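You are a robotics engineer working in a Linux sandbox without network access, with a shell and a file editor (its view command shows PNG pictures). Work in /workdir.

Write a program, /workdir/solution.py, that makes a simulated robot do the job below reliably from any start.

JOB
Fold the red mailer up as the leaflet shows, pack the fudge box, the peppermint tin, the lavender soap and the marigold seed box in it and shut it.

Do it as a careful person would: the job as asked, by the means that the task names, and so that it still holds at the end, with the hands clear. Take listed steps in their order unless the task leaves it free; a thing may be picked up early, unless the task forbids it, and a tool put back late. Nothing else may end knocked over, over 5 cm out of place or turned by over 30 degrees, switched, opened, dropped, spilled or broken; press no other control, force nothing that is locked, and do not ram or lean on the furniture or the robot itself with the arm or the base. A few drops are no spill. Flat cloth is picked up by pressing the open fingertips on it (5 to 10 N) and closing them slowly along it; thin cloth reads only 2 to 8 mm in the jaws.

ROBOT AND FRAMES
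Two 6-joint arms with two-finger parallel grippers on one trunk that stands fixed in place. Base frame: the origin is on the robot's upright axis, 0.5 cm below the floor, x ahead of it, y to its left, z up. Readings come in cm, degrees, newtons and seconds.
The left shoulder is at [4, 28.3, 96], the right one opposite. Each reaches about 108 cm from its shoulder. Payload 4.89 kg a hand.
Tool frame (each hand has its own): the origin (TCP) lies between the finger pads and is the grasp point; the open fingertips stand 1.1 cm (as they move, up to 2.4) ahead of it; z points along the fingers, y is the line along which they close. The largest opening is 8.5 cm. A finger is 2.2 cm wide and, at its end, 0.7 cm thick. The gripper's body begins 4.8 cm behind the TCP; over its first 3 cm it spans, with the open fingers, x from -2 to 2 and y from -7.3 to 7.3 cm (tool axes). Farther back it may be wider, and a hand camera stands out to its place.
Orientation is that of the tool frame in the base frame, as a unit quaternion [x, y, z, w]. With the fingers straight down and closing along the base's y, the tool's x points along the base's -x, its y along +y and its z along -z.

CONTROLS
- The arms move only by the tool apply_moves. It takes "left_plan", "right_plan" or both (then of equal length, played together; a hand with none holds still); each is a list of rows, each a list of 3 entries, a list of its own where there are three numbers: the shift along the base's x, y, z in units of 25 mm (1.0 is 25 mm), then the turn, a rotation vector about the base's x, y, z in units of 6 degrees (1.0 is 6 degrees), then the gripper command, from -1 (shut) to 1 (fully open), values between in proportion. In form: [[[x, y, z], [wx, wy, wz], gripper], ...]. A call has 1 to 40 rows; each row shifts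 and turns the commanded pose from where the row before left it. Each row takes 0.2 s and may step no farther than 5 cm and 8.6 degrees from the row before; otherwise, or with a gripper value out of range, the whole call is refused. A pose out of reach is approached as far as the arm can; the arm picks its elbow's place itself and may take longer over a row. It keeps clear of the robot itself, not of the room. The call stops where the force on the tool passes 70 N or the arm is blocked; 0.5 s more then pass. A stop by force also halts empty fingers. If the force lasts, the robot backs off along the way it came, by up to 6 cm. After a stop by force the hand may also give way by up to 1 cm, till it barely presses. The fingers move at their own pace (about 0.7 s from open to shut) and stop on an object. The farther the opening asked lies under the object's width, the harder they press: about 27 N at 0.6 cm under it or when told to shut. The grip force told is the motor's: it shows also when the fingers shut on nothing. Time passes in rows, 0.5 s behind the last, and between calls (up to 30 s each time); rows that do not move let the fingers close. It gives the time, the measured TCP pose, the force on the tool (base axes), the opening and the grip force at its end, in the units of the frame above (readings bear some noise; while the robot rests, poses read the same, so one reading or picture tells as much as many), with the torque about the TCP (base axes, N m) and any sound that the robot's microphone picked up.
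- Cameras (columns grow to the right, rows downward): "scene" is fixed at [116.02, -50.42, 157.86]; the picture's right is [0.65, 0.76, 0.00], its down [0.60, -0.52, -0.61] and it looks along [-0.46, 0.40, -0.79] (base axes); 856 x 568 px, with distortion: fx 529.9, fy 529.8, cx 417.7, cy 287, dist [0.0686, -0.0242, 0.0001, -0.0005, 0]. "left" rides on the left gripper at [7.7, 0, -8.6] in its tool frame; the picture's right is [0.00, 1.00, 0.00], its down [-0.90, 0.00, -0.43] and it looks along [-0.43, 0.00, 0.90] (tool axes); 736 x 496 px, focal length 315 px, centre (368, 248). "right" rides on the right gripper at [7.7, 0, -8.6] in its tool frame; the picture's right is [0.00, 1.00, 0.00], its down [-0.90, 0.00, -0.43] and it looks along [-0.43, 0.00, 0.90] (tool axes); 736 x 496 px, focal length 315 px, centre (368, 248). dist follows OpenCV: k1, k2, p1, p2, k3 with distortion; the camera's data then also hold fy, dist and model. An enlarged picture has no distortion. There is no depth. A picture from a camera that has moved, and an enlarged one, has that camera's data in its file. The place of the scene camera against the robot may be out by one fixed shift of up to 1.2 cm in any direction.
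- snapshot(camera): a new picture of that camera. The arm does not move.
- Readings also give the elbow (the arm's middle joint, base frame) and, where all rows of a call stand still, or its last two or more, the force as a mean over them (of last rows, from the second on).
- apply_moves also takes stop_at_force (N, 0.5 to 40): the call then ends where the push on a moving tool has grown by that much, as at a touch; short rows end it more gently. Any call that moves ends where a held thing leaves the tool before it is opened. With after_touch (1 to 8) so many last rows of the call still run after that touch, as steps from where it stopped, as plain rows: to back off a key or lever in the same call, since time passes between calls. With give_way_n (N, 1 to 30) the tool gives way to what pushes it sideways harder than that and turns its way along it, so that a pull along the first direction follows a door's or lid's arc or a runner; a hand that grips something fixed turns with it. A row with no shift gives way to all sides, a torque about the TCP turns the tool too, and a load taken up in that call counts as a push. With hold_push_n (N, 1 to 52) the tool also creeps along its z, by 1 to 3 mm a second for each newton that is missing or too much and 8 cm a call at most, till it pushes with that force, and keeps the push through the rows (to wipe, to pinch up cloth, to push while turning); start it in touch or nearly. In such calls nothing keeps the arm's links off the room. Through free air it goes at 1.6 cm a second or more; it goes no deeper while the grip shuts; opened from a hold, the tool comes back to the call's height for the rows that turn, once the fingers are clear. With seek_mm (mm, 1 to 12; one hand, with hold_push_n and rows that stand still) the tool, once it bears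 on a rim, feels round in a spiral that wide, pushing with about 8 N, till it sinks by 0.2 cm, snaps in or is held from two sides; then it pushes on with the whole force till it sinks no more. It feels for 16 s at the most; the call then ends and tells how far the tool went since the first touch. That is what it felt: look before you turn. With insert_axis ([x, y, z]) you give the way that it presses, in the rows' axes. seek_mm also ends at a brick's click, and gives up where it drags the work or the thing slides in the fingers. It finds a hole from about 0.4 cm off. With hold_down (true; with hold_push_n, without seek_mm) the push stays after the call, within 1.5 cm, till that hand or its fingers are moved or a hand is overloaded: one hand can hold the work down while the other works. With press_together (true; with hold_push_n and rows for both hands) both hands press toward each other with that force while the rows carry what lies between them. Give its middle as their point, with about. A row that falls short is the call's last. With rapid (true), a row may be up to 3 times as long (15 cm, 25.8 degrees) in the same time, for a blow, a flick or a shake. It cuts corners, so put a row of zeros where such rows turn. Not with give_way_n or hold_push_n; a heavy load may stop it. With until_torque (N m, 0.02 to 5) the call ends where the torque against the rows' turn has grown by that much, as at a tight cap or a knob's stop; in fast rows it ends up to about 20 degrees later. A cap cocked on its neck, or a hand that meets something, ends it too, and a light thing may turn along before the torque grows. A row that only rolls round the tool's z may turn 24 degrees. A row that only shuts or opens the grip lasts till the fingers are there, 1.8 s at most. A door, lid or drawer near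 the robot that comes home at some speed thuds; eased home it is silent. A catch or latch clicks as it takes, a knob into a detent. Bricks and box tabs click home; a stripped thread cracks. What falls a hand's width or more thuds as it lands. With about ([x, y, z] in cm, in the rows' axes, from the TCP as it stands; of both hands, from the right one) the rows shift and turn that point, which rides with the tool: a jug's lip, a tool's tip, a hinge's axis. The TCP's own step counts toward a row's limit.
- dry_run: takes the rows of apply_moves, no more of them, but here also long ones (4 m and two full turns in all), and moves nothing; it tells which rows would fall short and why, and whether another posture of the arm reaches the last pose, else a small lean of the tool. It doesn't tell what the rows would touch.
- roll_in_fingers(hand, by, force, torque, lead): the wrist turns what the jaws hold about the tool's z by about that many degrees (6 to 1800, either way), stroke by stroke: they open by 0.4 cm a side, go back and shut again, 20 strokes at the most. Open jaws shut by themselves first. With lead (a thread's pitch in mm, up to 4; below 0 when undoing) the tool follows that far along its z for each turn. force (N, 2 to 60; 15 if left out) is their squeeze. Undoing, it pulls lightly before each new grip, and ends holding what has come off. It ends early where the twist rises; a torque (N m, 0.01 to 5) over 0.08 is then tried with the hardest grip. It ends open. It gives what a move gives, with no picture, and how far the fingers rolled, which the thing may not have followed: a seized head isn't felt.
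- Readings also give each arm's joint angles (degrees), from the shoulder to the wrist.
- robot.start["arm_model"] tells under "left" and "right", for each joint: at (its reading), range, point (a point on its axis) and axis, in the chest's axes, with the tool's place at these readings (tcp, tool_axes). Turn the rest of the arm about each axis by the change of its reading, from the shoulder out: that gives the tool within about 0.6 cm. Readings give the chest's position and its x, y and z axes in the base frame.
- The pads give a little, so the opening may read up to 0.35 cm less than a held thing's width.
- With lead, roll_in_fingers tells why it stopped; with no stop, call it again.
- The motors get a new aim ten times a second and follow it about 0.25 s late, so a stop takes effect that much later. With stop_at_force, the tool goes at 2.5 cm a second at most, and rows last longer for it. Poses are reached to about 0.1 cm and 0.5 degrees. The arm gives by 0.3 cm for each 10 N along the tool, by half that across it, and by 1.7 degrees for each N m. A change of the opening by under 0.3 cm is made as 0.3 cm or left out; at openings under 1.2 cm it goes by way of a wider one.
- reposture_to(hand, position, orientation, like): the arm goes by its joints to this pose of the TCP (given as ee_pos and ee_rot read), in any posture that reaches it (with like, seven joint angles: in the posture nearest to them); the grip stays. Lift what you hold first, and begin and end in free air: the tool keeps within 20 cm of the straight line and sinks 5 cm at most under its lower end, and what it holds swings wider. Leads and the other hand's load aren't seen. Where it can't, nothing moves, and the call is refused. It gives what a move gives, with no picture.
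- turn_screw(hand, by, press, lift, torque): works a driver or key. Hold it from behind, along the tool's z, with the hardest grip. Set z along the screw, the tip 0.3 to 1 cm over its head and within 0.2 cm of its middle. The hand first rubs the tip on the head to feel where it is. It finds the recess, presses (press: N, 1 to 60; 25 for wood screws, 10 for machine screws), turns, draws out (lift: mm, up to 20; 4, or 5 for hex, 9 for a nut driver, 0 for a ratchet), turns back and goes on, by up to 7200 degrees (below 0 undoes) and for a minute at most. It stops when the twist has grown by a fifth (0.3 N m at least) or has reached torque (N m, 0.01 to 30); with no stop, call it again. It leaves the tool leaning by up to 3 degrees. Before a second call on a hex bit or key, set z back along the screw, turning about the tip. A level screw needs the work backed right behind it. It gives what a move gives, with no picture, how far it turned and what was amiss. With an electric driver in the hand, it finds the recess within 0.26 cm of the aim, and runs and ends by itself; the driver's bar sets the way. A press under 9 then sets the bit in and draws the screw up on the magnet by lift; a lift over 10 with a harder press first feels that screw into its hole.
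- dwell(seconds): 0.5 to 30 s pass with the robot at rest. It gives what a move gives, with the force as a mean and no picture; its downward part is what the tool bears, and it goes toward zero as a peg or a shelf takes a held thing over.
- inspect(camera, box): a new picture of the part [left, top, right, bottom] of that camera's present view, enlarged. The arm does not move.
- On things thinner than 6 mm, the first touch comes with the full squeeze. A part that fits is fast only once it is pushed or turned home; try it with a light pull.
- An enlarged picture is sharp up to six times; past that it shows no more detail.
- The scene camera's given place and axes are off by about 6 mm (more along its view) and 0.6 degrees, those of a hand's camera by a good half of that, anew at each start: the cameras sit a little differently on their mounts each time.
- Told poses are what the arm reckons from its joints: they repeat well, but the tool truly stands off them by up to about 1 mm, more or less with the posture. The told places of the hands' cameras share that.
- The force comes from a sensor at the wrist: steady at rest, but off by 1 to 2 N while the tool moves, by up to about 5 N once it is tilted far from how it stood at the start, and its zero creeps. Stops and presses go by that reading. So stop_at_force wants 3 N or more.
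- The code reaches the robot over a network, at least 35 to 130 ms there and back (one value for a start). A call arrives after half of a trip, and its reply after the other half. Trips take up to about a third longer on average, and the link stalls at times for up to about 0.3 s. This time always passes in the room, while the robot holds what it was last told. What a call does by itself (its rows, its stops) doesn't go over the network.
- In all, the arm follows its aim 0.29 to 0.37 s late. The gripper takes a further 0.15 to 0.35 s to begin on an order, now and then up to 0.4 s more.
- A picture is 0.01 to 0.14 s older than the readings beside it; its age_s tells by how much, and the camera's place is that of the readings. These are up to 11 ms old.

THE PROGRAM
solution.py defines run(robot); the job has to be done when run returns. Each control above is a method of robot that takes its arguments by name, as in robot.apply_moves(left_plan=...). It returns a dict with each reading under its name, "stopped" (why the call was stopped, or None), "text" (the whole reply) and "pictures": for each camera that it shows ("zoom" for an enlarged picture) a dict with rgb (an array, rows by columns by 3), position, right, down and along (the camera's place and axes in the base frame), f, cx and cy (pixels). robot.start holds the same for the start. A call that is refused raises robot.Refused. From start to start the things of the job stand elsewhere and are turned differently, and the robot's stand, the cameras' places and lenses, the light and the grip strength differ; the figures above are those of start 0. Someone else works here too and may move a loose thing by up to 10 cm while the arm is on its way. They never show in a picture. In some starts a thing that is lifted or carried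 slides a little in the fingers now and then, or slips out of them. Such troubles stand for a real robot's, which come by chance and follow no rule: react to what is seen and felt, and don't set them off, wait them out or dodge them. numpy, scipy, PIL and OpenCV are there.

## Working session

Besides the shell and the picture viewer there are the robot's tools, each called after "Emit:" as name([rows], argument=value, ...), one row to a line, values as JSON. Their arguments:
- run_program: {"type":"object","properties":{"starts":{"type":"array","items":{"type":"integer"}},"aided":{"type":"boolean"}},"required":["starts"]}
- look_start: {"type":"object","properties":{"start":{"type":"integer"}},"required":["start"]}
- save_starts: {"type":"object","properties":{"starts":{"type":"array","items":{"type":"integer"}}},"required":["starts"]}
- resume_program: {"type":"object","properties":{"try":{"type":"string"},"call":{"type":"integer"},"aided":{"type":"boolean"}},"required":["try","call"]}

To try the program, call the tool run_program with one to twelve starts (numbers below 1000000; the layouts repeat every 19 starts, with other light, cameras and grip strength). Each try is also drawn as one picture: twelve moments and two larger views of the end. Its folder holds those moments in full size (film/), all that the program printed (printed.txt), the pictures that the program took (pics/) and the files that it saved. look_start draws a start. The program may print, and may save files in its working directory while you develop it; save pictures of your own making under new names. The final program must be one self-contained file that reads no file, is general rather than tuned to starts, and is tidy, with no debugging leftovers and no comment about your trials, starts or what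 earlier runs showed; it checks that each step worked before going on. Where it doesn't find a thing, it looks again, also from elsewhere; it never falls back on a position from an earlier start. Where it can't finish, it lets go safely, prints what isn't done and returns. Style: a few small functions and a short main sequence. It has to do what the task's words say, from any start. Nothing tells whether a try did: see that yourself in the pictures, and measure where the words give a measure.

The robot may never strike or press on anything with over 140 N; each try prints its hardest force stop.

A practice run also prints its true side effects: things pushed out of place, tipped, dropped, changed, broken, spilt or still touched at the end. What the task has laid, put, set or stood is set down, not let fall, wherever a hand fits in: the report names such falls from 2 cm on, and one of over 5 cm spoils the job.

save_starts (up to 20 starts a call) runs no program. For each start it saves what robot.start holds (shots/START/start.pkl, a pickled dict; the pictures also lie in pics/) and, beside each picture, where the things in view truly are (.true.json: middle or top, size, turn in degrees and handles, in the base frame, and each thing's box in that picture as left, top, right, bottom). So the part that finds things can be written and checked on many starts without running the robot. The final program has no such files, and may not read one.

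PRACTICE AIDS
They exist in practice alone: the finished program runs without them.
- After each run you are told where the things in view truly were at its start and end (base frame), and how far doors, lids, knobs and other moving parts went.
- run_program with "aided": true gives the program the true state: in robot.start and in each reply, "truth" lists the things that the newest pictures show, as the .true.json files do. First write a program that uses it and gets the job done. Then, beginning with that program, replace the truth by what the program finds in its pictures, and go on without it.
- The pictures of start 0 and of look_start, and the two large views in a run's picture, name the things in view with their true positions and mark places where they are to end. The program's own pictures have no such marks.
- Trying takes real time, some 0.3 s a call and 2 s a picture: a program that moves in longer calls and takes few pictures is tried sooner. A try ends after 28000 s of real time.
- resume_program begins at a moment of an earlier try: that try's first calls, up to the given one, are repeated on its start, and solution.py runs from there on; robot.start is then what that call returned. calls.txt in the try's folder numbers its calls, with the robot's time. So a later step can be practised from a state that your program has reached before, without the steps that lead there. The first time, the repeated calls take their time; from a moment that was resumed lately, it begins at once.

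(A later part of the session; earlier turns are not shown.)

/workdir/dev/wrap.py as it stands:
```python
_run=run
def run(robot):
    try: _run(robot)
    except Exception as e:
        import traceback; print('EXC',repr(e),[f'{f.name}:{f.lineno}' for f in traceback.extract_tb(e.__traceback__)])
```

```bash
cd /workdir && cat src/j_fold.py src/k_main.py; cat my/build.py my/res.py my/lg.sh my/sum.sh my/tr.sh my/ed.py
```

```text
# ---------------------------------------------------------------- stages of the folding

def measure(room, expected):
    """Note the angles of creases as the pictures show them."""
    if expected:
        mailer, views = room.mailer, room.look()
        mailer.angles.update(expected)
        locate(room, views)
        for name in expected:
            mailer.angles[name] = fold_angle(views, mailer, name, room.leaflet)


def work(side, hold, *strokes):
    """An entry for Needs.work, with only those poses that differ clearly."""
    poses = Rehearsal(side, *strokes).poses
    distinct = {(*np.round(pose.backed(24).p / 3), *np.round(4 * pose.R[:, 0])): pose for pose in poses}
    return side, list(distinct.values()), hold


def front_stage(room):
    angle = room.mailer.angles.get("front", 0)
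    needs = min((Needs([work(s, floor_press(-s), fold_front)], (vec(0, 12),), (vec(3.5 * s, -13),)) for s in SIDES),
                key=lambda needs: best_place(room, needs)[0])
    if angle < 12:
        room.work_spot = best_place(room, back_needs(-1))[1].origin
        push_blank(room, needs)
        calibrate(room)
    s, _, press = needs.work[0]
    room.hand(-s).press(press)
    fold_front(room.hand(s), angle)
    room.mailer.angles.update({("front ear", k): EARS_BENT_OUT for k in SIDES})
    room.hand(-s).release()


def back_needs(s):
    tilts = [floor_tilt(s, angle) for angle in (0, 35, 70)]
    return Needs([(-s, [back_press(-s), side_press(-s)], tilts[0]), (s, tilts, back_press(-s)),
                  (-s, [back_press(-s).raised(14)], tilts[1]), work(s, side_press(-s), fold_back)],
                 (vec(-18 * s, 0), vec(0, 14)))


def crease_back(room, hand, holder):
    """Start the back crease by tilting the floor up, so that the lid comes off the table."""
    s = hand.side
    hand.go(floor_tilt(s, 0).raised(0.1))
    holder.press(back_press(-s))
    hand.go(*(floor_tilt(s, angle) for angle in np.linspace(0, 70, 9)))
    hand.wait(2)
    hand.go(*(floor_tilt(s, angle) for angle in np.linspace(70, 36, 5)))
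    holder.release()
    holder.go(back_press(-s).raised(14))
    hand.go(*(floor_tilt(s, angle) for angle in np.linspace(36, 0, 5)))
    hand.expect(1)
    measure(room, {"back": 33})
    if room.mailer.angles["back"] < 18:
        raise Trouble("the back crease did not give")


def back_stage(room):
    mailer = room.mailer
    s = min(SIDES, key=lambda s: best_place(room, back_needs(s))[0] + room.strain(s, mailer.world(floor_tilt(s, 0))))
    hand, holder = hold_at(room, back_needs(s)), room.hand(-s)
    if mailer.angles.get("back", 0) < 40:
        crease_back(room, hand, holder)
    holder.press(side_press(-s))
    hand.unpinch()
    for peak in (157, 163):
        fold_back(hand, mailer.angles["back"], peak)
        mailer.angles.update({("back ear", k): EARS_BENT_OUT for k in SIDES})
        rest(room, s)
        measure(room, {"back": 90})
        if not 18 <= mailer.angles["back"] < 87:
            break
    holder.release()


def ear_stage(room, s):
    strokes = [partial(fold_ear, end=end) for end, name in ((1, "back ear"), (-1, "front ear"))
               if room.mailer.angles[name, s] < 66] or [right_back]
    holder = hold_at(room, Needs([work(s, front_grip(-s), *strokes)]))
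    for stroke in strokes:
        stroke(room.hand(s))
    holder.unpinch()


def raise_stage(room, s):
    holder = hold_at(room, Needs([work(s, front_grip(-s), raise_side)], pried=(vec(23 * s, 0),)))
    raise_side(room.hand(s), room.mailer.angles.get(("outer", s), 0))
    holder.unpinch()


def roll_stage(room, s):
    hand, angles = room.hand(s), room.mailer.angles
    first = ("inner", -s) not in angles
    grip, strokes = (front_grip(-s), [right_back]) if first else (side_grip(-s), [])
    holder = hold_at(room, Needs([work(s, grip, *strokes, roll_side, seat_tabs)]))
    if angles.get(("inner", s)) != 90:
        if first:
            right_back(hand)
            angles["back"] = 90
        try:
            roll_side(hand, 7 if ("inner", s) in angles else 11)
        except Trouble:
            # A side that is let go halfway stays bent like a hook.
            angles.update({("top", s): 45, ("inner", s): 45})
            raise
        angles.update({(name, s): 90 for name in ("outer", "top", "inner", "front ear", "back ear")})
    for x in (8.85, 8.6, 9.1):
        seat_tabs(hand, x)
        if room.rig.clicks >= (2 if first else 4):
            return holder.unpinch()
    raise Trouble("the tabs did not click home")


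def wing_stage(room, s):
    holder = hold_at(room, Needs([work(s, side_grip(-s), fold_wing)]))
    fold_wing(room.hand(s))
    holder.unpinch()


def lid_stage(room, stroke):
    """Work on the lid, at a place where the mailer can be packed as well."""
    packing = [pose for s in SIDES for pose in way_in(Good("any", vec(0, 0)), s)]
    needs = Needs([(1, packing[:1], side_grip(-1)), work(1, top_press(-1), fold_tuck, close_lid),
                   (1, packing, None), (-1, packing, None)], (vec(0, -10),))
    if not lies_at(room.mailer, best_place(room, needs)[1]):
        hold_at(room, needs).unpinch()
    room.hand(-1).press(top_press(-1))
    stroke(room.hand(1))
    room.hand(-1).release()


def shut(room):
    lid_stage(room, partial(close_lid, angle=room.mailer.angles.get("lid", 0)))


# ---------------------------------------------------------------- the job

def stages():
    """Title, action and, for each crease that is checked after it, the usual and the least angle."""
    walls = {"back": (87, 60), "front": (87, 57)}
    yield "finding the things", survey, {}
    yield "the front wall", front_stage, {"front": (90, 66)}
    yield "the back wall", back_stage, walls
    for s in (-1, 1):
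        ears = {("back ear", s): (84, 57), ("front ear", s): (84, 57)}
        yield f"the {NAME[s]} ears", partial(ear_stage, s=s), {**ears, **walls}
    for s in SIDES:
        yield f"raising the {NAME[s]} side", partial(raise_stage, s=s), {("outer", s): (51, 36)}
    for s in SIDES:
        yield f"locking the {NAME[s]} side", partial(roll_stage, s=s), {}
    for s in SIDES:
        yield f"the {NAME[s]} lid wing", partial(wing_stage, s=s), {("wing", s): (87, 66)}
    yield "the tuck flap", partial(lid_stage, stroke=fold_tuck), {"tuck": (45, 24)}
    for name, s in zip(GOODS, (-1, -1, 1, 1)):
        yield f"packing the {name}", partial(pack, name=name, s=s), {}
    yield "shutting the lid", shut, {"tuck": (90, 0), "lid": (90, 81)}


def let_go(room):
    """Put back what a hand carries, and take the hands off the mailer."""
    if load := room.rig.load:
        set_down(room, load.good, [load.grasp.raised(1.5), load.grasp])
    for hand in sorted((room.hand(side, WORLD) for side in SIDES), key=lambda hand: hand.grip):
        if hand.aim.p[2] < 105:
            pose = hand.measured.opened(min(OPEN, hand.measured.w + 2))
            hand.go(pose)
            hand.go(pose.backed(6), step=2)
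    rest(room)


def carry_out(room, action, folds):
    """Do a stage, and do it again if it did not work; gives what was wrong at the last try, if anything."""
    wrong = None
    for _ in range(4):
        try:
            if wrong:
                let_go(room)
                measure(room, {name: room.mailer.angles.get(name, 0) for name in folds})
            action(room)
            rest(room)
            measure(room, {name: usual for name, (usual, _) in folds.items()})
            if all(room.mailer.angles[name] >= least for name, (_, least) in folds.items()):
                return None
            wrong = "a fold did not stay"
        except (Trouble, room.rig.robot.Refused) as trouble:
            wrong = trouble
    return wrong


def run(robot):
    room, todo = Room(robot), list(stages())
    for done, (_, action, folds) in enumerate(todo):
        if wrong := carry_out(room, action, folds):
            print(f"Stopped because {wrong}. Not done: {', '.join(title for title, _, _ in todo[done:])}.")
            with suppress(Trouble, robot.Refused):
                let_go(room)
            return
"""build.py [final] [upto=K] [resume=RUN:START:K] [extra=FILE]"""
import sys,glob,base64,zlib,pickle
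o=dict(a.split('=') if '=' in a else (a,1) for a in sys.argv[1:])
s=''.join(open(f).read() for f in sorted(glob.glob('/workdir/src/[a-z]_*.py')))
if 'extra' in o: s+=open(o['extra']).read()
if 'final' not in o:
    w=open('/workdir/my/wrap.py').read().replace('_UPTO = 99',f"_UPTO = {o.get('upto',99)}")
    if 'resume' in o:
        r,st,k=o['resume'].split(':'); f=glob.glob(f'/workdir/runs/{int(r):03d}_start{st}/state_{k}.pkl')[0]; b=open(f,'rb').read()
        w=w.replace('_RESUME = None',f"_RESUME = _pk.loads(_zl.decompress(_b64.b64decode({base64.b64encode(zlib.compress(b))!r})))")
        print(f.split('/')[3],'call',pickle.loads(b)['n'])
    s+=w
compile(s,'solution.py','exec'); open('/workdir/solution.py','w').write(s); print(s.count('\n'),'lines')
"""res.py RUN START K CALL: state of stage K, moved to a later call; poses are read from the robot"""
import sys,pickle
r,st,k,n=sys.argv[1:]; d=pickle.load(open(f'/workdir/runs/{int(r):03d}_start{st}/state_{k}.pkl','rb')); d['n']=int(n); d['k']=0; d['live']=True
pickle.dump(d,open(f'/workdir/runs/{int(r):03d}_start{st}/state_99.pkl','wb'))
for d in /workdir/runs/$(printf %03d $1)_start${2:-*}; do echo "== $(basename $d)"; sed 's/  */ /g; s/\[ /[/g; s/_stage//; s/hold_at\///' $d/log.txt; done
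for d in /workdir/runs/$(printf %03d $1)_start${2:-*}; do echo "== $(basename $d)"; sed 's/  */ /g; s/\[ /[/g; s/_stage//g; s/hold_at\///; s/stopped in row//; s/the held thing left the tool.*/LEFT/' $d/log.txt | awk '/^#/{st=$1; if (st==last) print; last=st} /MOVED|TROUBLE|PRINT|EXC|END|STOP|inside False/{print st,$0} /heard/&&!/click/{print st,$0}' | sed 's/Not done.*//' | cut -c1-210; done
# tr.sh RUN START FROM TO
awk -v a=$3 -v b=$4 '$1>=a && $1<=b' /workdir/runs/$(printf %03d $1)_start$2/trace.txt | sed 's/  */ /g; s/\[ /[/g; s/ \]/]/g; s/_stage//; s/hold_at\///; s/approach\/travel/appr/; s/wait\/wait/wait/; s/[lr]\[[-0-9. ]* [34][0-9]\.[0-9]*\] F\[[-0-9 ]*\] w8\.[0-9]* //g; s/^\([0-9]*\) [a-z_\/]*\/\([a-z_]*\/[a-z_]*\) /\1 \2 /'
import glob
def rep(a,b,count=1):
    hits=[f for f in sorted(glob.glob('/workdir/src/*.py')) if a in open(f).read()]
    n=sum(open(f).read().count(a) for f in hits)
    if count and n!=count: print('!! found',n,'of',repr(a[:70])); return
    for f in hits:
        s=open(f).read(); open(f,'w').write(s.replace(a,b))
def redef(name,text):
    """replace a top-level def/class"""
    import re
    for f in sorted(glob.glob('/workdir/src/*.py')):
        s=open(f).read(); m=re.search(rf'^(def|class) {name}\b.*?(?=\n\n\n|\Z)',s,re.S|re.M)
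        if m:
            t=text.strip('\n'); open(f,'w').write(s[:m.start()]+t+s[m.end()+(0 if t else 3):]); return
    print('!! no def',name)
```

```bash
cd /workdir && cat src/d_vision.py src/e_things.py
```

```text
# ---------------------------------------------------------------- pictures

class View:
    """A white-balanced picture with its camera; `error` is that camera's mounting error."""

    def __init__(self, camera, picture, error, hands):
        self.camera, self.picture, self.error = camera, picture, error
        rgb = cv2.GaussianBlur(np.asarray(picture["rgb"], np.float32), (0, 0), 0.7)
        pale = rgb[rgb.min(2) >= 0.72 * rgb.max(2)]
        white = np.median(pale[pale[:, 1] >= np.percentile(pale[:, 1], 60)], 0) + 1
        self.rgb = rgb = (rgb / white).astype(np.float32)
        red, green, blue = rgb.transpose(2, 0, 1)
        hue, _, self.value = cv2.split(cv2.cvtColor(rgb, cv2.COLOR_RGB2HSV))
        self.hue = (hue + 50) % 360 - 50
        self.saturation = np.ptp(rgb, axis=2) / (self.value + 0.05)
        self.redness = red - green - abs(green - blue)
        self.red_share = self.redness / (red + 0.05)
        position, axes = self.place()
        rows, columns = np.mgrid[2:len(red):4, 2:len(red.T):4]
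        rays = np.dstack([columns - picture["cx"], rows - picture["cy"], 0 * rows + picture["f"]]) @ axes
        robot = np.any([hides(side, pose, position, rays) for side, pose in hands.items()], 0)
        self.robot = cv2.resize(np.uint8(robot), red.shape[::-1]) > 0
        self.pale = (self.saturation < 0.14) & (self.value > 0.4) & ~self.robot

    def place(self, error=None):
        """The camera's position and its axes as rows."""
        error = self.error if error is None else error
        axes = np.array([self.picture[key] for key in ("right", "down", "along")])
        return self.picture["position"] + error[:3] @ axes, rot(error[3:]) @ axes

    def project(self, points, error=None):
        """Column and row of base-frame points."""
        picture, (position, axes) = self.picture, self.place(error)
        local = (points - position) @ axes.T
        x, y = (local[..., k] / np.maximum(local[..., 2], 0.5) for k in (0, 1))
        k1, k2, p1, p2, k3 = picture.get("dist", np.zeros(5))
        r = np.minimum(x * x + y * y, 1.2)
        bulge = 1 + k1 * r + k2 * r ** 2 + k3 * r ** 3
        x, y = (x * bulge + 2 * p1 * x * y + p2 * (r + 2 * x * x), y * bulge + 2 * p2 * x * y + p1 * (r + 2 * y * y))
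        return np.stack([picture["cx"] + picture["f"] * x, picture["cy"] + picture.get("fy", picture["f"]) * y], -1) - 0.5

    def on_plane(self, pixels, z):
        """The points at the height z that these pixels show."""
        (position, axes), aimed = self.place(), pixels - np.array([self.picture["cx"], self.picture["cy"]])
        for _ in range(4):
            rays = np.c_[aimed, np.full(len(aimed), self.picture["f"])] @ axes
            aimed = aimed + pixels - self.project(position + rays)
        return position + rays * (z - position[2]) / np.minimum(rays[:, 2:], -1)

    def scale(self, points):
        """Pixels per cm at these points."""
        position, axes = self.place()
        return self.picture["f"] / np.maximum((points - position) @ axes[2], 0.5)

    def sample(self, image, points):
        return read_pixels(image, self.project(points))

    def silhouette(self, shapes):
        """The pixels covered by convex shapes."""
        mask = np.zeros(self.value.shape, np.uint8)
        for shape in shapes:
            cv2.fillConvexPoly(mask, cv2.convexHull(np.int32(self.project(shape) * 8)), 1, shift=3)
        return mask > 0


def read_pixels(image, pixels):
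    return ndimage.map_coordinates(np.float32(image), [pixels[..., 1], pixels[..., 0]], order=1)


MAP_X, MAP_Y = np.arange(10, 140), np.arange(-115, 116)


def map_points(z):
    """The points of a one-centimetre map of the room in front of the robot, at one height."""
    return grid(MAP_X, MAP_Y, [z]).reshape(len(MAP_X), len(MAP_Y), 3)


def find_pattern(views, reds, others, z):
    """Match and frame of the best place on the plane z for a pattern of red and other points."""
    pad, layers, best = 35, {}, (-np.inf, None)
    for level in set(reds[:, 2]) | set(others[:, 2]):
        votes = [view.sample(np.where((view.saturation > 0.25) & (abs(view.hue) < 24), 1, -1) * (view.value > 0.15),
                             map_points(z + level)) for view in views]
        layers[level] = np.pad(np.clip(sum(votes), -1.5, 1.5), pad)
    for yaw in range(-180, 180, 4):
        match = 0
        for points, sign in ((reds, 1), (others, -1)):
            cells = np.round(points @ rot(Z, yaw).T).astype(int) + pad
            match += sum(layers[level][i:i + len(MAP_X), j:j + len(MAP_Y)]
                         for (i, j, _), level in zip(cells, points[:, 2])) * (sign / len(points))
        if match.max() > best[0]:
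            i, j = np.unravel_index(match.argmax(), match.shape)
            best = match.max(), Frame(vec(MAP_X[i], MAP_Y[j], z), yaw)
    return best


def find_blank(views, heights):
    """The flat mailer's rough place, or None."""
    points = grid(np.arange(-27, 28, 3), np.arange(-17, 34, 3), [CARD])
    gap = cKDTree(FLAT_BLANK).query(points)[0]
    finds = [find_pattern(views, points[gap < 0.9], points[(gap > 1.5) & (gap < 5)], z) for z in heights]
    match, frame = max(finds, key=lambda find: find[0])
    return Mailer(frame.origin, frame.yaw) if match > 1 else None


def follow_mailer(views, mailer):
    """The rough place of the partly folded mailer, looked for round about where it was."""
    origins = mailer.origin + grid(np.arange(-12, 13), np.arange(-12, 13), [0])
    body, finds = mailer.inward(mailer.cloud()[::6]), []
    votes = [(view, (view.red_share > 0.25) - 1.0 * view.pale) for view in views]
    for yaw in mailer.yaw + np.arange(-30, 31, 6):
        match = sum(view.sample(image, origins[:, None] + body @ rot(Z, yaw).T).mean(1) for view, image in votes)
        finds.append((match.max(), Frame(origins[match.argmax()], yaw)))
    return max(finds, key=lambda find: find[0])[1]


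def on_leaflet(across, up):
    """Points of the leaflet's leaning board, from the middle of its foot."""
    return grid(across, up) @ np.array([X, vec(0, sin(27), cos(27))])


def find_leaflet(views, z):
    """The frame of the leaflet's foot, found by its three rows of red drawings, or None."""
    columns, rows = np.array([-13.3, 0, 13.3]), np.array([4.6, 13.2, 21.6])
    drawings = on_leaflet(np.r_[columns - 1.5, columns + 1.5], np.r_[rows - 1, rows + 1])
    paper = np.vstack([on_leaflet([-20, -6.7, 6.7, 20], [*rows, 9.2, 18.2, 26]), on_leaflet(columns, [0.3, 9.2, 18.2, 29])])
    match, frame = find_pattern(views, drawings, paper, z)
    return frame if match > 1.1 else None


def find_edges(view, mailer, names, leeway):
    """Outline points of the named panels, the picture's outward normals there and the red edges seen."""
    panels, eye = mailer.panels(), view.place()[0]
    faces = {name: outline + normal * CARD / 2 * np.sign((eye - outline[0]) @ normal)
             for name, (outline, normal) in panels.items()}
    covered = view.silhouette(faces.values())
    points, normals = [], []
    for name in names:
        spots, directions = along_outline(faces[name], 0.6)
        pixels = view.project(spots)
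        outward = (view.project(spots + 0.05 * directions) - pixels)[:, ::-1] * [1, -1]
        outward *= np.sign(((pixels - view.project(faces[name].mean(0))) * outward).sum(1))[:, None]
        points.append(spots)
        normals.append(outward / (norm(outward)[:, None] + 1e-9))
    points, normals = np.vstack(points), np.vstack(normals)
    pixels, span = view.project(points), np.clip(leeway * view.scale(points), 3, 40)[:, None]
    steps = np.arange(-44, 44.1, 0.5)
    lines = pixels[:, None] + steps[:, None] * normals[:, None]
    free = ~((read_pixels(covered, lines) > 0.5) & (steps > 2) & (steps < span + 4)).any(1)
    fall = -ndimage.gaussian_filter1d(read_pixels(view.redness, lines), 1.5, order=1)
    peak, each = np.where(abs(steps) <= span, fall, -1).argmax(1), np.arange(len(points))
    before, at, after = (fall[each, peak + k] for k in (-1, 0, 1))
    between = np.clip(0.25 * (after - before) / np.maximum(2 * at - before - after, 1e-6), -0.5, 0.5)
    seen = pixels + (steps[peak] + between)[:, None] * normals
    inside, outside = seen - 2.5 * normals, seen + 3 * normals
    keep = (free & (read_pixels(view.red_share, inside) > 0.2) & (read_pixels(view.value, outside + 3 * normals) > 0.3)
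            & (read_pixels(view.redness, outside) < 0.4 * read_pixels(view.redness, inside)))
    return points[keep], normals[keep], seen[keep]


def fit_mailer(views, mailer, names, leeways=(2.5, 1.5, 0.8, 0.4), height_doubt=1e-3, calibrate=False):
    """Move the mailer, and if asked the cameras, to where its edges are seen; gives how many agree."""
    errors = {view.camera: view.error for view in views if calibrate}
    doubts = np.array([[0.8] * 3 + [0.5] * 3 if camera == "scene" else [0.3] * 6 for camera in errors]).ravel()

    def misfit(values):
        moved = Frame(mailer.origin + values[:3], mailer.yaw + values[3])
        tried = dict(zip(errors, values[4:].reshape(-1, 6)))
        gaps = [((view.project(moved.outward(mailer.inward(points)), tried.get(view.camera)) - seen) * normals).sum(1)
                / (1 + 0.08 * view.scale(points)) for view, (points, normals, seen) in zip(views, edges)]
        return np.concatenate([*gaps, values[:4] / [3, 3, height_doubt, 10], values[4:] / doubts])

    for leeway in leeways:
        edges = [find_edges(view, mailer, names, leeway) for view in views]
        count = sum(len(points) for points, _, _ in edges)
        values, weights = np.concatenate([np.zeros(4), *errors.values()]), np.ones(count + 4 + len(doubts))
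        for _ in range(4):
            values = least_squares(lambda v: misfit(v) * weights, values, method="lm", max_nfev=100).x
            gaps = misfit(values)[:count]
            weights[:count] = (1 + gaps ** 2) ** -0.5
        mailer.origin, mailer.yaw = mailer.origin + values[:3], mailer.yaw + values[3]
        for error, found in zip(errors.values(), values[4:].reshape(-1, 6)):
            error[:] = found
    return (abs(gaps) < 1).sum()


def fold_angle(views, mailer, name, leaflet):
    """Of the angles at which the mailer's outline fits the red in the pictures, the one closest to the expected."""
    angles = np.arange(-60 if "ear" in name[0] else 0, 115, 3)
    match = np.zeros(len(angles))
    for view in views:
        shapes = [view.silhouette(outline for outline, _ in mailer.panels({name: angle}).values()) for angle in angles]
        shown = np.any(shapes, 0) & (view.red_share > 0.2) & (view.value > 0.1)
        if shown.sum() > 100:
            red = shown & (view.red_share > 0.55 * np.median(view.red_share[shown]))
            votes = np.where(red, 1, -1 * ((view.value > 0.25) & ~view.robot))
            votes[view.silhouette([leaflet.outward(on_leaflet([-22, 22], [0, 31]))])] = 0
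            pixel_area = max(view.scale(mailer.panels()[name][0].mean(0)), 1) ** -2
            match += [votes[shape].sum() * pixel_area for shape in shapes]
    likely = angles[match >= match.max() - 3]
    return likely[abs(likely - mailer.angles[name]).argmin()]


def map_table(views, mailer, leaflet):
    """For each point of the map, how far inside the table's edge it lies."""
    points, votes = map_points(mailer.origin[2]), 0
    for view in views:
        coloured = (view.saturation > 0.2) & (view.red_share < 0.25) & ~view.robot
        votes += view.sample(view.pale - 2.0 * coloured, points) * (1 if view.camera == "scene" else 0.3)
    near = (leaflet.inward(points)[..., 1] < 12) & (norm(points - mailer.origin) < 62)
    seen = ndimage.binary_opening((votes > 0.5) & near, np.ones((3, 3)))
    parts, _ = ndimage.label(seen)
    beside = cKDTree(mailer.cloud()).query(points)[0] < 4
    touching = [part for part in np.unique(parts[beside]) if part and (parts == part).sum() > 150]
    if not touching:
        raise Trouble("the table was not found")
    top = np.zeros(seen.shape, np.uint8)
    cv2.fillConvexPoly(top, cv2.convexHull(np.int32(np.argwhere(np.isin(parts, touching))[:, ::-1])), 1)
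    return ndimage.distance_transform_edt(top) - ndimage.distance_transform_edt(1 - top) + 0.5 - top


# Range of hues, usual hue and brightness against the table.
GOODS = {"fudge box": (8, 44, 25, 0.55), "peppermint tin": (125, 190, 158, 0.7),
         "lavender soap": (232, 290, 259, 0.85), "marigold seed box": (28, 68, 46, 0.95)}
CARTONS = ("fudge box", "marigold seed box")


class Good(Frame):
    """One of the things to pack: a block with its length along x."""

    def __init__(self, name, origin, yaw=0.0, size=(6.5, 4.1, 1.9)):
        super().__init__(origin, yaw)
        self.name, self.size = name, np.array(size)

    def corners(self):
        return self.outward(grid([-0.5, 0.5], [-0.5, 0.5], [0, 1]) * self.size)

    def cloud(self):
        return self.outward(grid(np.linspace(-0.5, 0.5, 7), np.linspace(-0.5, 0.5, 5), [0.5, 1]) * self.size)


def plain_areas(view, colour, z):
    """The pixels of a colour that belong to large even surfaces, such as the floor."""
    shades = np.log(view.rgb + 0.1)
    slope = norm(np.dstack([ndimage.gaussian_gradient_magnitude(shades[..., k], 1.0) for k in range(3)]))
    parts, _ = ndimage.label(ndimage.binary_opening(colour & (slope < max(0.02, 2.5 * np.median(slope)))))
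    largest_good = 60 * (view.picture["f"] / (view.place()[0][2] - z)) ** 2
    return ndimage.binary_dilation((np.bincount(parts.ravel()) > largest_good)[parts] & (parts > 0), iterations=2)


def coloured_like(view, name):
    low, high = GOODS[name][:2]
    reds = view.red_share[(view.red_share > 0.3) & (view.value > 0.3)]
    return ((view.hue > low) & (view.hue < high) & (view.saturation > (0.22 if high < 90 else 0.14))
            & (view.value > 0.1) & (view.red_share < (0.65 * np.median(reds) if len(reds) > 500 else 0.35)))


def sightings(view, name, z):
    """The patches of a good's colour and size in a picture, as (doubt, good, outline in pixels)."""
    colour, (hue, brightness) = coloured_like(view, name), GOODS[name][2:]
    colour &= ~plain_areas(view, colour, z)
    parts, _ = ndimage.label(ndimage.binary_opening(ndimage.binary_closing(colour, iterations=3), iterations=3))
    for label in np.flatnonzero(np.bincount(parts.ravel()) > 60)[1:]:
        patch = parts == label
        outline = cv2.convexHull(np.int32(np.argwhere(patch)[:, ::-1]))[:, 0]
        middle, sides, turn = cv2.minAreaRect(np.float32(view.on_plane(outline, z + 1)[:, :2]))
        length, width = max(sides), min(sides)
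        if 4.5 < length < 12 and 3 < width < 9:
            around = ndimage.binary_dilation(patch, iterations=10) & ~ndimage.binary_dilation(patch, iterations=4)
            shade = np.median(view.value[patch]) / np.percentile(view.value[around], 85)
            fill = ndimage.binary_fill_holes(patch).sum() / cv2.contourArea(outline)
            doubt = norm([(length - 7.2) / 2, (width - 5) / 2, 8 * max(0, 1 - fill),
                          (np.median(view.hue[patch]) - hue) / 10, (shade - brightness) / 0.25])
            yield doubt, Good(name, vec(*middle, z), turn + 90 * (sides[0] < sides[1])), outline


def fit_good(good, view, outline):
    """The block whose silhouette best matches an outline in a picture."""
    directions = np.array([heading(angle)[:2] for angle in range(0, 360, 6)]).T

    def block(values):
        return Good(good.name, vec(*values[:2], good.origin[2]), values[2], values[3:])

    def misfit(values):
        gaps = (view.project(block(values).corners()) @ directions).max(0) - (outline @ directions).max(0) - 0.7
        return np.r_[gaps / view.scale(good.origin), (values[3:] - good.size) * [0.15, 0.25, 0.8]]

    fits = [least_squares(misfit, [*good.origin[:2], good.yaw + turn, *good.size], loss="soft_l1", f_scale=0.1)
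            for turn in (0, 45, 90, 135)]
    return block(min(fits, key=lambda fit: fit.cost).x)
```

```bash
cd /workdir && cat src/h_goods.py; cat my/wrap.py; cat /tmp/x4.py; df -h /workdir | tail -1
```

```text
# ---------------------------------------------------------------- handling the goods

class Load(NamedTuple):
    """A good in a hand; the good's frame is the place where it was picked up."""
    side: int
    good: Good
    grasp: Pose


def sight(room, views, name):
    """Note where the pictures show a good on the table; tells whether they do."""
    finds = [(doubt, good, view, outline) for view in views
             for doubt, good, outline in sightings(view, name, room.mailer.origin[2])
             if doubt < 2 and room.table_gap(good.origin) > -5 and room.leaflet_gap(good.origin) > 1
             and min(norm(good.origin - arm_base(side)) for side in SIDES) < 113]
    if finds:
        _, good, view, outline = min(finds, key=lambda find: find[0])
        room.goods[name] = fit_good(good, view, outline)
    return bool(finds)


def search(room, name):
    if not any(sight(room, views, name) for views in look_around(room)):
        raise Trouble(f"the {name} was not found")


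def grasp(good, turn=0, skew=0, lean=20):
    """The jaws across a good, in its frame; a hand that leans far takes it by the near end."""
    length, width = good.size[:2] if turn % 180 == 0 else good.size[1::-1]
    point = heading(turn) * (length / 2 - 1.6) * (lean > 20) + (0.45 + 1.1 * sin(lean)) * Z
    return tip(point, tool(heading(turn + skew), lean * heading(turn + skew)), width)


def awkwardness(room, side, poses, name):
    """The cost of coming down on a good, for each of the grasping poses in the base frame."""
    poses = stacked(poses)
    return sum(room.strain(side, pose) + room.crowding(side, pose.opened(np.minimum(poses.w + 2.6, OPEN)), skip=name)
               for pose in (poses, poses.raised(6)))


def best_grasp(room, good, plain):
    """Awkwardness, side and pose of the best grasp; only the plain ones fit into the mailer."""
    turns = (0, 180) if plain or good.size[0] > 7.1 else (0, 90, 180, 270)
    kinds = list(product(turns, [0], [20]) if plain else product(turns, (0, -12, 12, -24, 24), (20, 0, 34, 44)))
    poses, choices = [grasp(good, *kind) for kind in kinds], []
    for side in SIDES:
        costs = awkwardness(room, side, map(good.world, poses), good.name)
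        for cost, pose, (turn, skew, lean) in zip(costs, poses, kinds):
            way = unwound(side, good.world(pose)) - unwound(side, room.rig.aim[side])
            bother = 4 * abs(sin(turn)) + abs(lean - 20) / 10 + norm(way[:3]) / 40 + norm(way[3:]) / 90
            bother += abs(skew) * (2 if good.name in CARTONS else 0.15)
            choices.append((cost + bother, cost, side, pose))
    return min(choices, key=lambda choice: choice[0])[1:]


def squeeze(hand, name, width, slant):
    """Close the jaws, on a carton only till they press; tells whether they found something."""
    wide, pace = hand.aim, 0.2 if name in CARTONS else 0.4
    for under in np.arange(pace - slant * (name in CARTONS), 3.5 * pace, pace):
        hand.go(wide.opened(width - under))
        hand.wait(1)
        if hand.holds(7 * pace):
            return True
        hand.go(wide)
    return False


def pick_up(room, name, plain):
    """Take a good, looking once more from just above it; tells whether a hand holds it."""
    before = room.goods[name]
    _, side, pose = best_grasp(room, before, plain)
    rest(room, -side)
    room.hand(side, before).travel(pose.backed(5).raised(5).opened(OPEN))
    if not sight(room, room.look(NAME[side]), name):
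        search(room, name)
        return False
    good = room.goods[name]
    _, best_side, pose = best_grasp(room, good, plain)
    hand = room.hand(side, good)
    if best_side != side or norm(good.origin - before.origin) > 3:
        return False
    hand.travel(pose.raised(4).opened(OPEN))
    slant = 3.5 * abs(pose.R[0, 1] * pose.R[1, 1])  # How much wider a good is when it is taken askew.
    wide = min(OPEN, pose.w + slant + 2.6)
    hand.go(pose.opened(wide), step=0.5, stop_at_force=6)
    if hand.measured.p[2] < pose.p[2] + 0.6 and squeeze(hand, name, pose.w, slant):
        room.rig.load = Load(side, room.goods.pop(name), pose)
        hand.go(hand.aim.raised(1.5), step=0.8)
        return True
    hand.go(hand.aim.opened(wide).raised(6))
    return False


def set_down(room, frame, path, leeway=1.5):
    """Carry the load along a path, lower it to the last pose or till it touches, and let go.

    Tells whether it arrived; a good that has slipped out is taken to lie under the hand.
    """
    side, good, grasp_pose = room.rig.load
    hand = room.hand(side, frame)
    path = [pose.opened(hand.aim.w) for pose in path]
    if hand.holds():
        hand.travel(path[0])
    if hand.holds():
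        hand.go(*path[1:], path[-1].raised(-0.5), step=0.35, stop_at_force=4)
    arrived, seated = hand.holds(), norm(hand.measured.p - path[-1].p) < leeway
    if arrived and not seated:
        hand.go(hand.aim.raised(1), path[0].raised(2), step=1.5)
        raise Trouble(f"the {good.name} met something on its way")
    now = room.rig.aim[side]
    yaw = bearing(now.R[:, 1]) - bearing(grasp_pose.R[:, 1])
    origin = vec(*(now.p - rot(Z, yaw) @ grasp_pose.p)[:2], good.origin[2])
    room.rig.load, room.goods[good.name] = None, Good(good.name, origin, yaw, good.size)
    hand.go(hand.aim.opened(min(OPEN, hand.measured.w + 1)))
    hand.go(hand.aim.raised(3), step=1.5)
    if arrived:
        hand.go(hand.aim._replace(p=path[0].p).raised(2), step=1.5)
    return arrived


def free_spot(room, good, side, pose, zone):
    """A frame on the table, clear of a zone and of the other goods, from which a good is easily taken."""
    spots = map_points(good.origin[2])[::2, ::2][room.table[::2, ::2] > 4]
    spots = spots[spots[:, 0] > 25]
    cost = norm(spots - good.origin) / 8 + shortfall(room.table_gap(spots) - 7) + shortfall(room.leaflet_gap(spots) - 10)
    gap = cKDTree(zone[:, :2]).query(spots[:, :2])[0]
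    cost += 3 * shortfall(gap - 9) + shortfall(gap - 14) / 8 + shortfall(norm(spots - room.work_spot) - 31) / 8
    for other in room.goods.values():
        cost += shortfall(norm(spots - other.origin) - 12)
    nearest = np.argsort(cost)[:400]
    frames = [Frame(spot, bearing(arm_base(side) - spot) + 180 * (pose.R[0, 0] < 0)) for spot in spots[nearest]]
    plain = grasp(good, 180 * (pose.R[0, 0] < 0))
    cost = cost[nearest] + sum(awkwardness(room, side, [frame.world(each) for frame in frames], good.name)
                               for each in (pose, plain.shifted(-3 * plain.R[:, 0] * [1, 1, 0])))
    return frames[cost.argmin()]


def move_aside(room, name, zone):
    """Try once to put a good on a free spot."""
    if pick_up(room, name, plain=False):
        side, good, pose = room.rig.load
        set_down(room, free_spot(room, good, side, pose, zone), [pose.raised(1.5), pose])


def clear_zone(room, zone):
    """Move the goods off these points of the table; tells whether any lay there."""
    tree = cKDTree(zone[:, :2])
    for attempt in range(12):
        in_way = [name for name, good in room.goods.items() if tree.query(good.cloud()[:, :2])[0].min() < 2.5]
        if not in_way:
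            return attempt > 0
        move_aside(room, in_way[0], zone)
    raise Trouble("the goods could not be moved out of the way")


def way_in(good, s):
    """The path of a hand that lays a good on the mailer's left or right stack, tilted away from the side wall."""
    slot = Frame(vec(3.3 * s, 0.5, CARD), -90)
    pose = slot.world(grasp(good)).swung(slot.origin, Y, -10 * s).raised(0.35)
    entry = pose.shifted(-1.1 * Y).raised(WALL_TOP + 1.5)
    return [entry.shifted(-8 * Y), entry, entry.raised(-3), pose.raised(2), pose]


def lies_inside(room, name, side):
    """Look into the mailer for a good's colour."""
    room.hand(side).travel(tip(vec(0, -1, 13), tool(-Y, -12 * Y), OPEN))
    (view,) = room.look(NAME[side])
    mouth = view.silhouette([room.mailer.outward(grid([-8, 8], [-5, 5], [WALL_TOP]))])
    return ndimage.binary_opening(coloured_like(view, name) & mouth, iterations=4).sum() > 800


def pack(room, name, s):
    for _ in range(10):
        good = room.goods[name]
        if (abs(room.mailer.inward(good.origin)[:2]) < [12, 10]).all() and lies_inside(room, name, 1):
            break
        if best_grasp(room, good, plain=True)[0] > 8:
            move_aside(room, name, room.mailer.cloud())
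        elif pick_up(room, name, plain=True):
            hand, path = room.hand(room.rig.load.side), way_in(room.rig.load.good, s)
            if hand.holds():
                hand.travel(path[0].opened(hand.aim.w))
                locate(room)
            if set_down(room, room.mailer, path, leeway=3.6):
                break
            rest(room)
            sight(room, room.look(), name)
    else:
        raise Trouble(f"the {name} could not be packed")
    del room.goods[name]



# ======== dev wrapper
import pickle as _pk, traceback as _tb, builtins as _bi, time as _tm, base64 as _b64, zlib as _zl
np.set_printoptions(precision=1, suppress=True, linewidth=200)
_LOG = None
def _log(*a):
    global _LOG
    if _LOG is None: _LOG = open('log.txt', 'w')
    _bi.print(*a, file=_LOG, flush=True)
class _Px:
    def __init__(s, r): s.r = r; s.Refused = r.Refused; s.start = r.start; s.n = 0; s.T = {}; s.old = {}; s.t = 0; s.np = 0; s.see(r.start)
    def see(s, r):
        for t in r.get('truth', []):
            n = t['name'].replace('red mailer ', ''); s.T[n] = t
            if n in GOODS or 'leaflet' in n:
                c = np.array(t['centre']); o = s.old.setdefault(n, c)
                if norm(c - o) > .4:
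                    s.old[n] = c
                    if not any(w in _where() for w in ('set_down', 'pack', 'squeeze')) and not (_R.rig.load and _R.rig.load.good.name == n): _log('  MOVED', s.n, _where(), n, c - o)
        s.t = r.get('time_s', s.t)
    def __getattr__(s, k):
        def f(**kw):
            r = getattr(s.r, k)(**kw); s.n += 1; s.see(r); s.np += k == 'snapshot'
            if r.get('stopped') and 'stop_at_force' not in kw: _log('  STOP', s.n, _where(), r['stopped'][:60])
            for l in r['text'].split('\n'):
                if l.startswith('heard'): _log('  ', s.n, _where(), l[:60])
            if k not in ('snapshot', 'inspect'):
                with open('trace.txt', 'a') as o:
                    m = _R.mailer or WORLD
                    _bi.print(s.n, _where(), *[f"{h[0]}{m.inward(np.array(r[h+'_ee_pos']))} F{(np.array(r[h+'_ft_force'])@m.axes).round().astype(int)} w{r[h+'_gripper_width']}"+(f" g{r[h+'_grasp_force']:.0f}" if r[h+'_grasp_force']>.5 else '') for h in ('left', 'right')], _err(), _ang('tr'), file=o)
            return r
        return f
def _where(): return '/'.join(f.name for f in _tb.extract_stack() if f.name[0] not in '_<' and f.name not in ('f', 'g', 'go', 'move', 'run', 'carry_out') and f.filename == _where.__code__.co_filename)
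def _err():
    t = _P.T.get('red mailer'); m = _R.mailer
    if not t or not m: return ''
    return f"e{(10*m.inward(np.array(t['centre'])-.15*Z)).round().astype(int)} {wrap(t['yaw']-m.yaw):.0f}" + (f" tilt{t['tilt']}" if t['tilt'] else '')
def _ang(key):
    out = []; old = _P.old.setdefault(key, {})
    for n, t in sorted(_P.T.items()):
        if 'now' in t and abs(t['now'] - old.get(n, 0)) > 1.9: old[n] = t['now']; out.append(''.join(x[0] for x in n.split()) + '=' + str(round(t['now'])))
    return ' '.join(out)
def _hook(name, after):
    if name not in globals(): return
    fn = globals()[name]
    def g(*a, **k):
        r = fn(*a, **k); after(r, *a); return r
    globals()[name] = g
_N = [0]
def _good(r, room, views, name, *a):
    g = room.goods.get(name); t = _P.T.get(name)
    _log('  sight', f'p{_P.np}', name[:5], r, *([g.origin[:2], round(g.yaw)] if g else []), *([f"e{(10*g.inward(np.array(t['centre'])))[:2].round()} {(t['yaw']-g.yaw+90)%180-90:.0f} ds{g.size-t['size']} tilt{t['tilt']}"] if g and t else []))
_hook('fit_mailer', lambda r, *a: _N.__setitem__(0, r))
_hook('locate', lambda r, *a: _log('  loc', _P.n, f'p{_P.np}', _where().split('/', 1)[-1].replace('/approach',''), f'{r:.1f} n{_N[0]}', _err(), _ang('log')))
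_hook('measure', lambda r, room, e, *a: e and _log('  meas', _P.n, f'p{_P.np}', *[f"{k if isinstance(k,str) else k[0]}:{round(room.mailer.angles[k])}" for k in e], '|', _ang('log')))
def _dump(r, room, e):
    if e: _pk.dump(dict(np=_P.np, e=e, aim={s: tuple(p) for s, p in room.rig.aim.items()}, errors=room.errors, mailer=vars(room.mailer), leaflet=vars(room.leaflet),
                        true={n: t['now'] for n, t in _P.T.items() if 'now' in t}), open(f'meas_{_P.n:03d}.pkl', 'wb'))
_hook('measure', _dump)
_hook('sight', _good)
_hook('best_place', lambda r, *a: _log('  place', f'{r[0]:.0f}', r[1].origin[:2], round(r[1].yaw)))
_RESUME = None
_UPTO = 99
def _stage(k, title, fn):
    tried = []
    def g(room, *a):
        tried.append(1)
        if room.mailer and len(tried) == 1:
            _pk.dump(dict(k=k, n=_P.n, clicks=room.rig.clicks, aim={s: tuple(p) for s, p in room.rig.aim.items()}, errors=room.errors, table=room.table.astype(np.float32), ws=room.work_spot, mailer=vars(room.mailer),
                          leaflet=vars(room.leaflet), goods={n: vars(g) for n, g in room.goods.items()}), open(f'state_{k}.pkl', 'wb'))
        _log(f'#{k} {title} call {_P.n} t={_P.t:.0f}')
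        try: fn(room, *a)
        except Trouble as e: _log('  TROUBLE', _P.n, e, [f.name for f in _tb.extract_tb(e.__traceback__)][1:]); raise
        if title.startswith('pack') and _P.start.get('truth'):
            n = title[12:]; rest(room, -1); _log('  inside', lies_inside(room, n, 1), room.mailer.inward(np.array(_P.T[n]['centre'])), _P.T[n]['tilt'])
    return g
_Room = Room
def Room(robot):
    global _R
    if _RESUME: robot.start = {**robot.r.dwell(seconds=.5), 'pictures': robot.r.snapshot(camera='scene')['pictures']}
    _R = room = _Room(robot)
    if _RESUME:
        d = _RESUME; mk = lambda c, v: (o := c.__new__(c), o.__dict__.update(v))[0]
        room.rig.aim = {s: Pose(*p) for s, p in d['aim'].items()}; room.errors = d['errors']; room.table = d["table"]; room.work_spot = d["ws"]
        room.mailer = mk(Mailer, d['mailer']); room.leaflet = mk(Frame, d['leaflet']); room.goods = {n: mk(Good, v) for n, v in d['goods'].items()}
        _P.n = d['n'] + 2; room.rig.clicks = d.get('clicks', 0)
        if d.get('live'):
            room.look(); t = _P.T['red mailer']; room.mailer.origin[:2] = t['centre'][:2]; room.mailer.yaw = t['yaw']
            room.rig.aim = {s: (m := room.rig.measured(s)).opened(0 if room.rig.read(s, 'grasp_force') > 15 else m.w) for s in SIDES}
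    return room
_run = run
def run(robot):
    global _P, stages
    _P = _Px(robot)
    _S = [(t, _stage(k, t, fn), *a) for k, (t, fn, *a) in enumerate(stages())][(_RESUME or {}).get('k', 0):_UPTO]; stages = lambda: _S
    globals()['print'] = lambda *a: (_log('PRINT', *a), _bi.print(*a))
    try: _run(_P)
    except Exception as e: _log('EXC', repr(e), [f'{f.name}:{f.lineno}' for f in _tb.extract_tb(e.__traceback__)])
    _log('END', _P.n, f't={_P.t:.0f}', _ang('end'))
def exp(room):
    s=1; hand=room.hand(s); room.look('right')
    z=.6
    hand.go(astride_side(s,6.4,z,3.4),step=.5)
    hand.go(*(astride_side(s, x, z+dz, w) for x, w,dz in ((7.5, 2.1,0), (8.3, 1.25,.25), (9, 0,.35))), step=0.3)
    for _ in range(4): hand.wait(1)
def stages(): yield 'e', exp, {}
def rest(*a): pass
/dev/vda        252G  4.0G   78G   5% /
```

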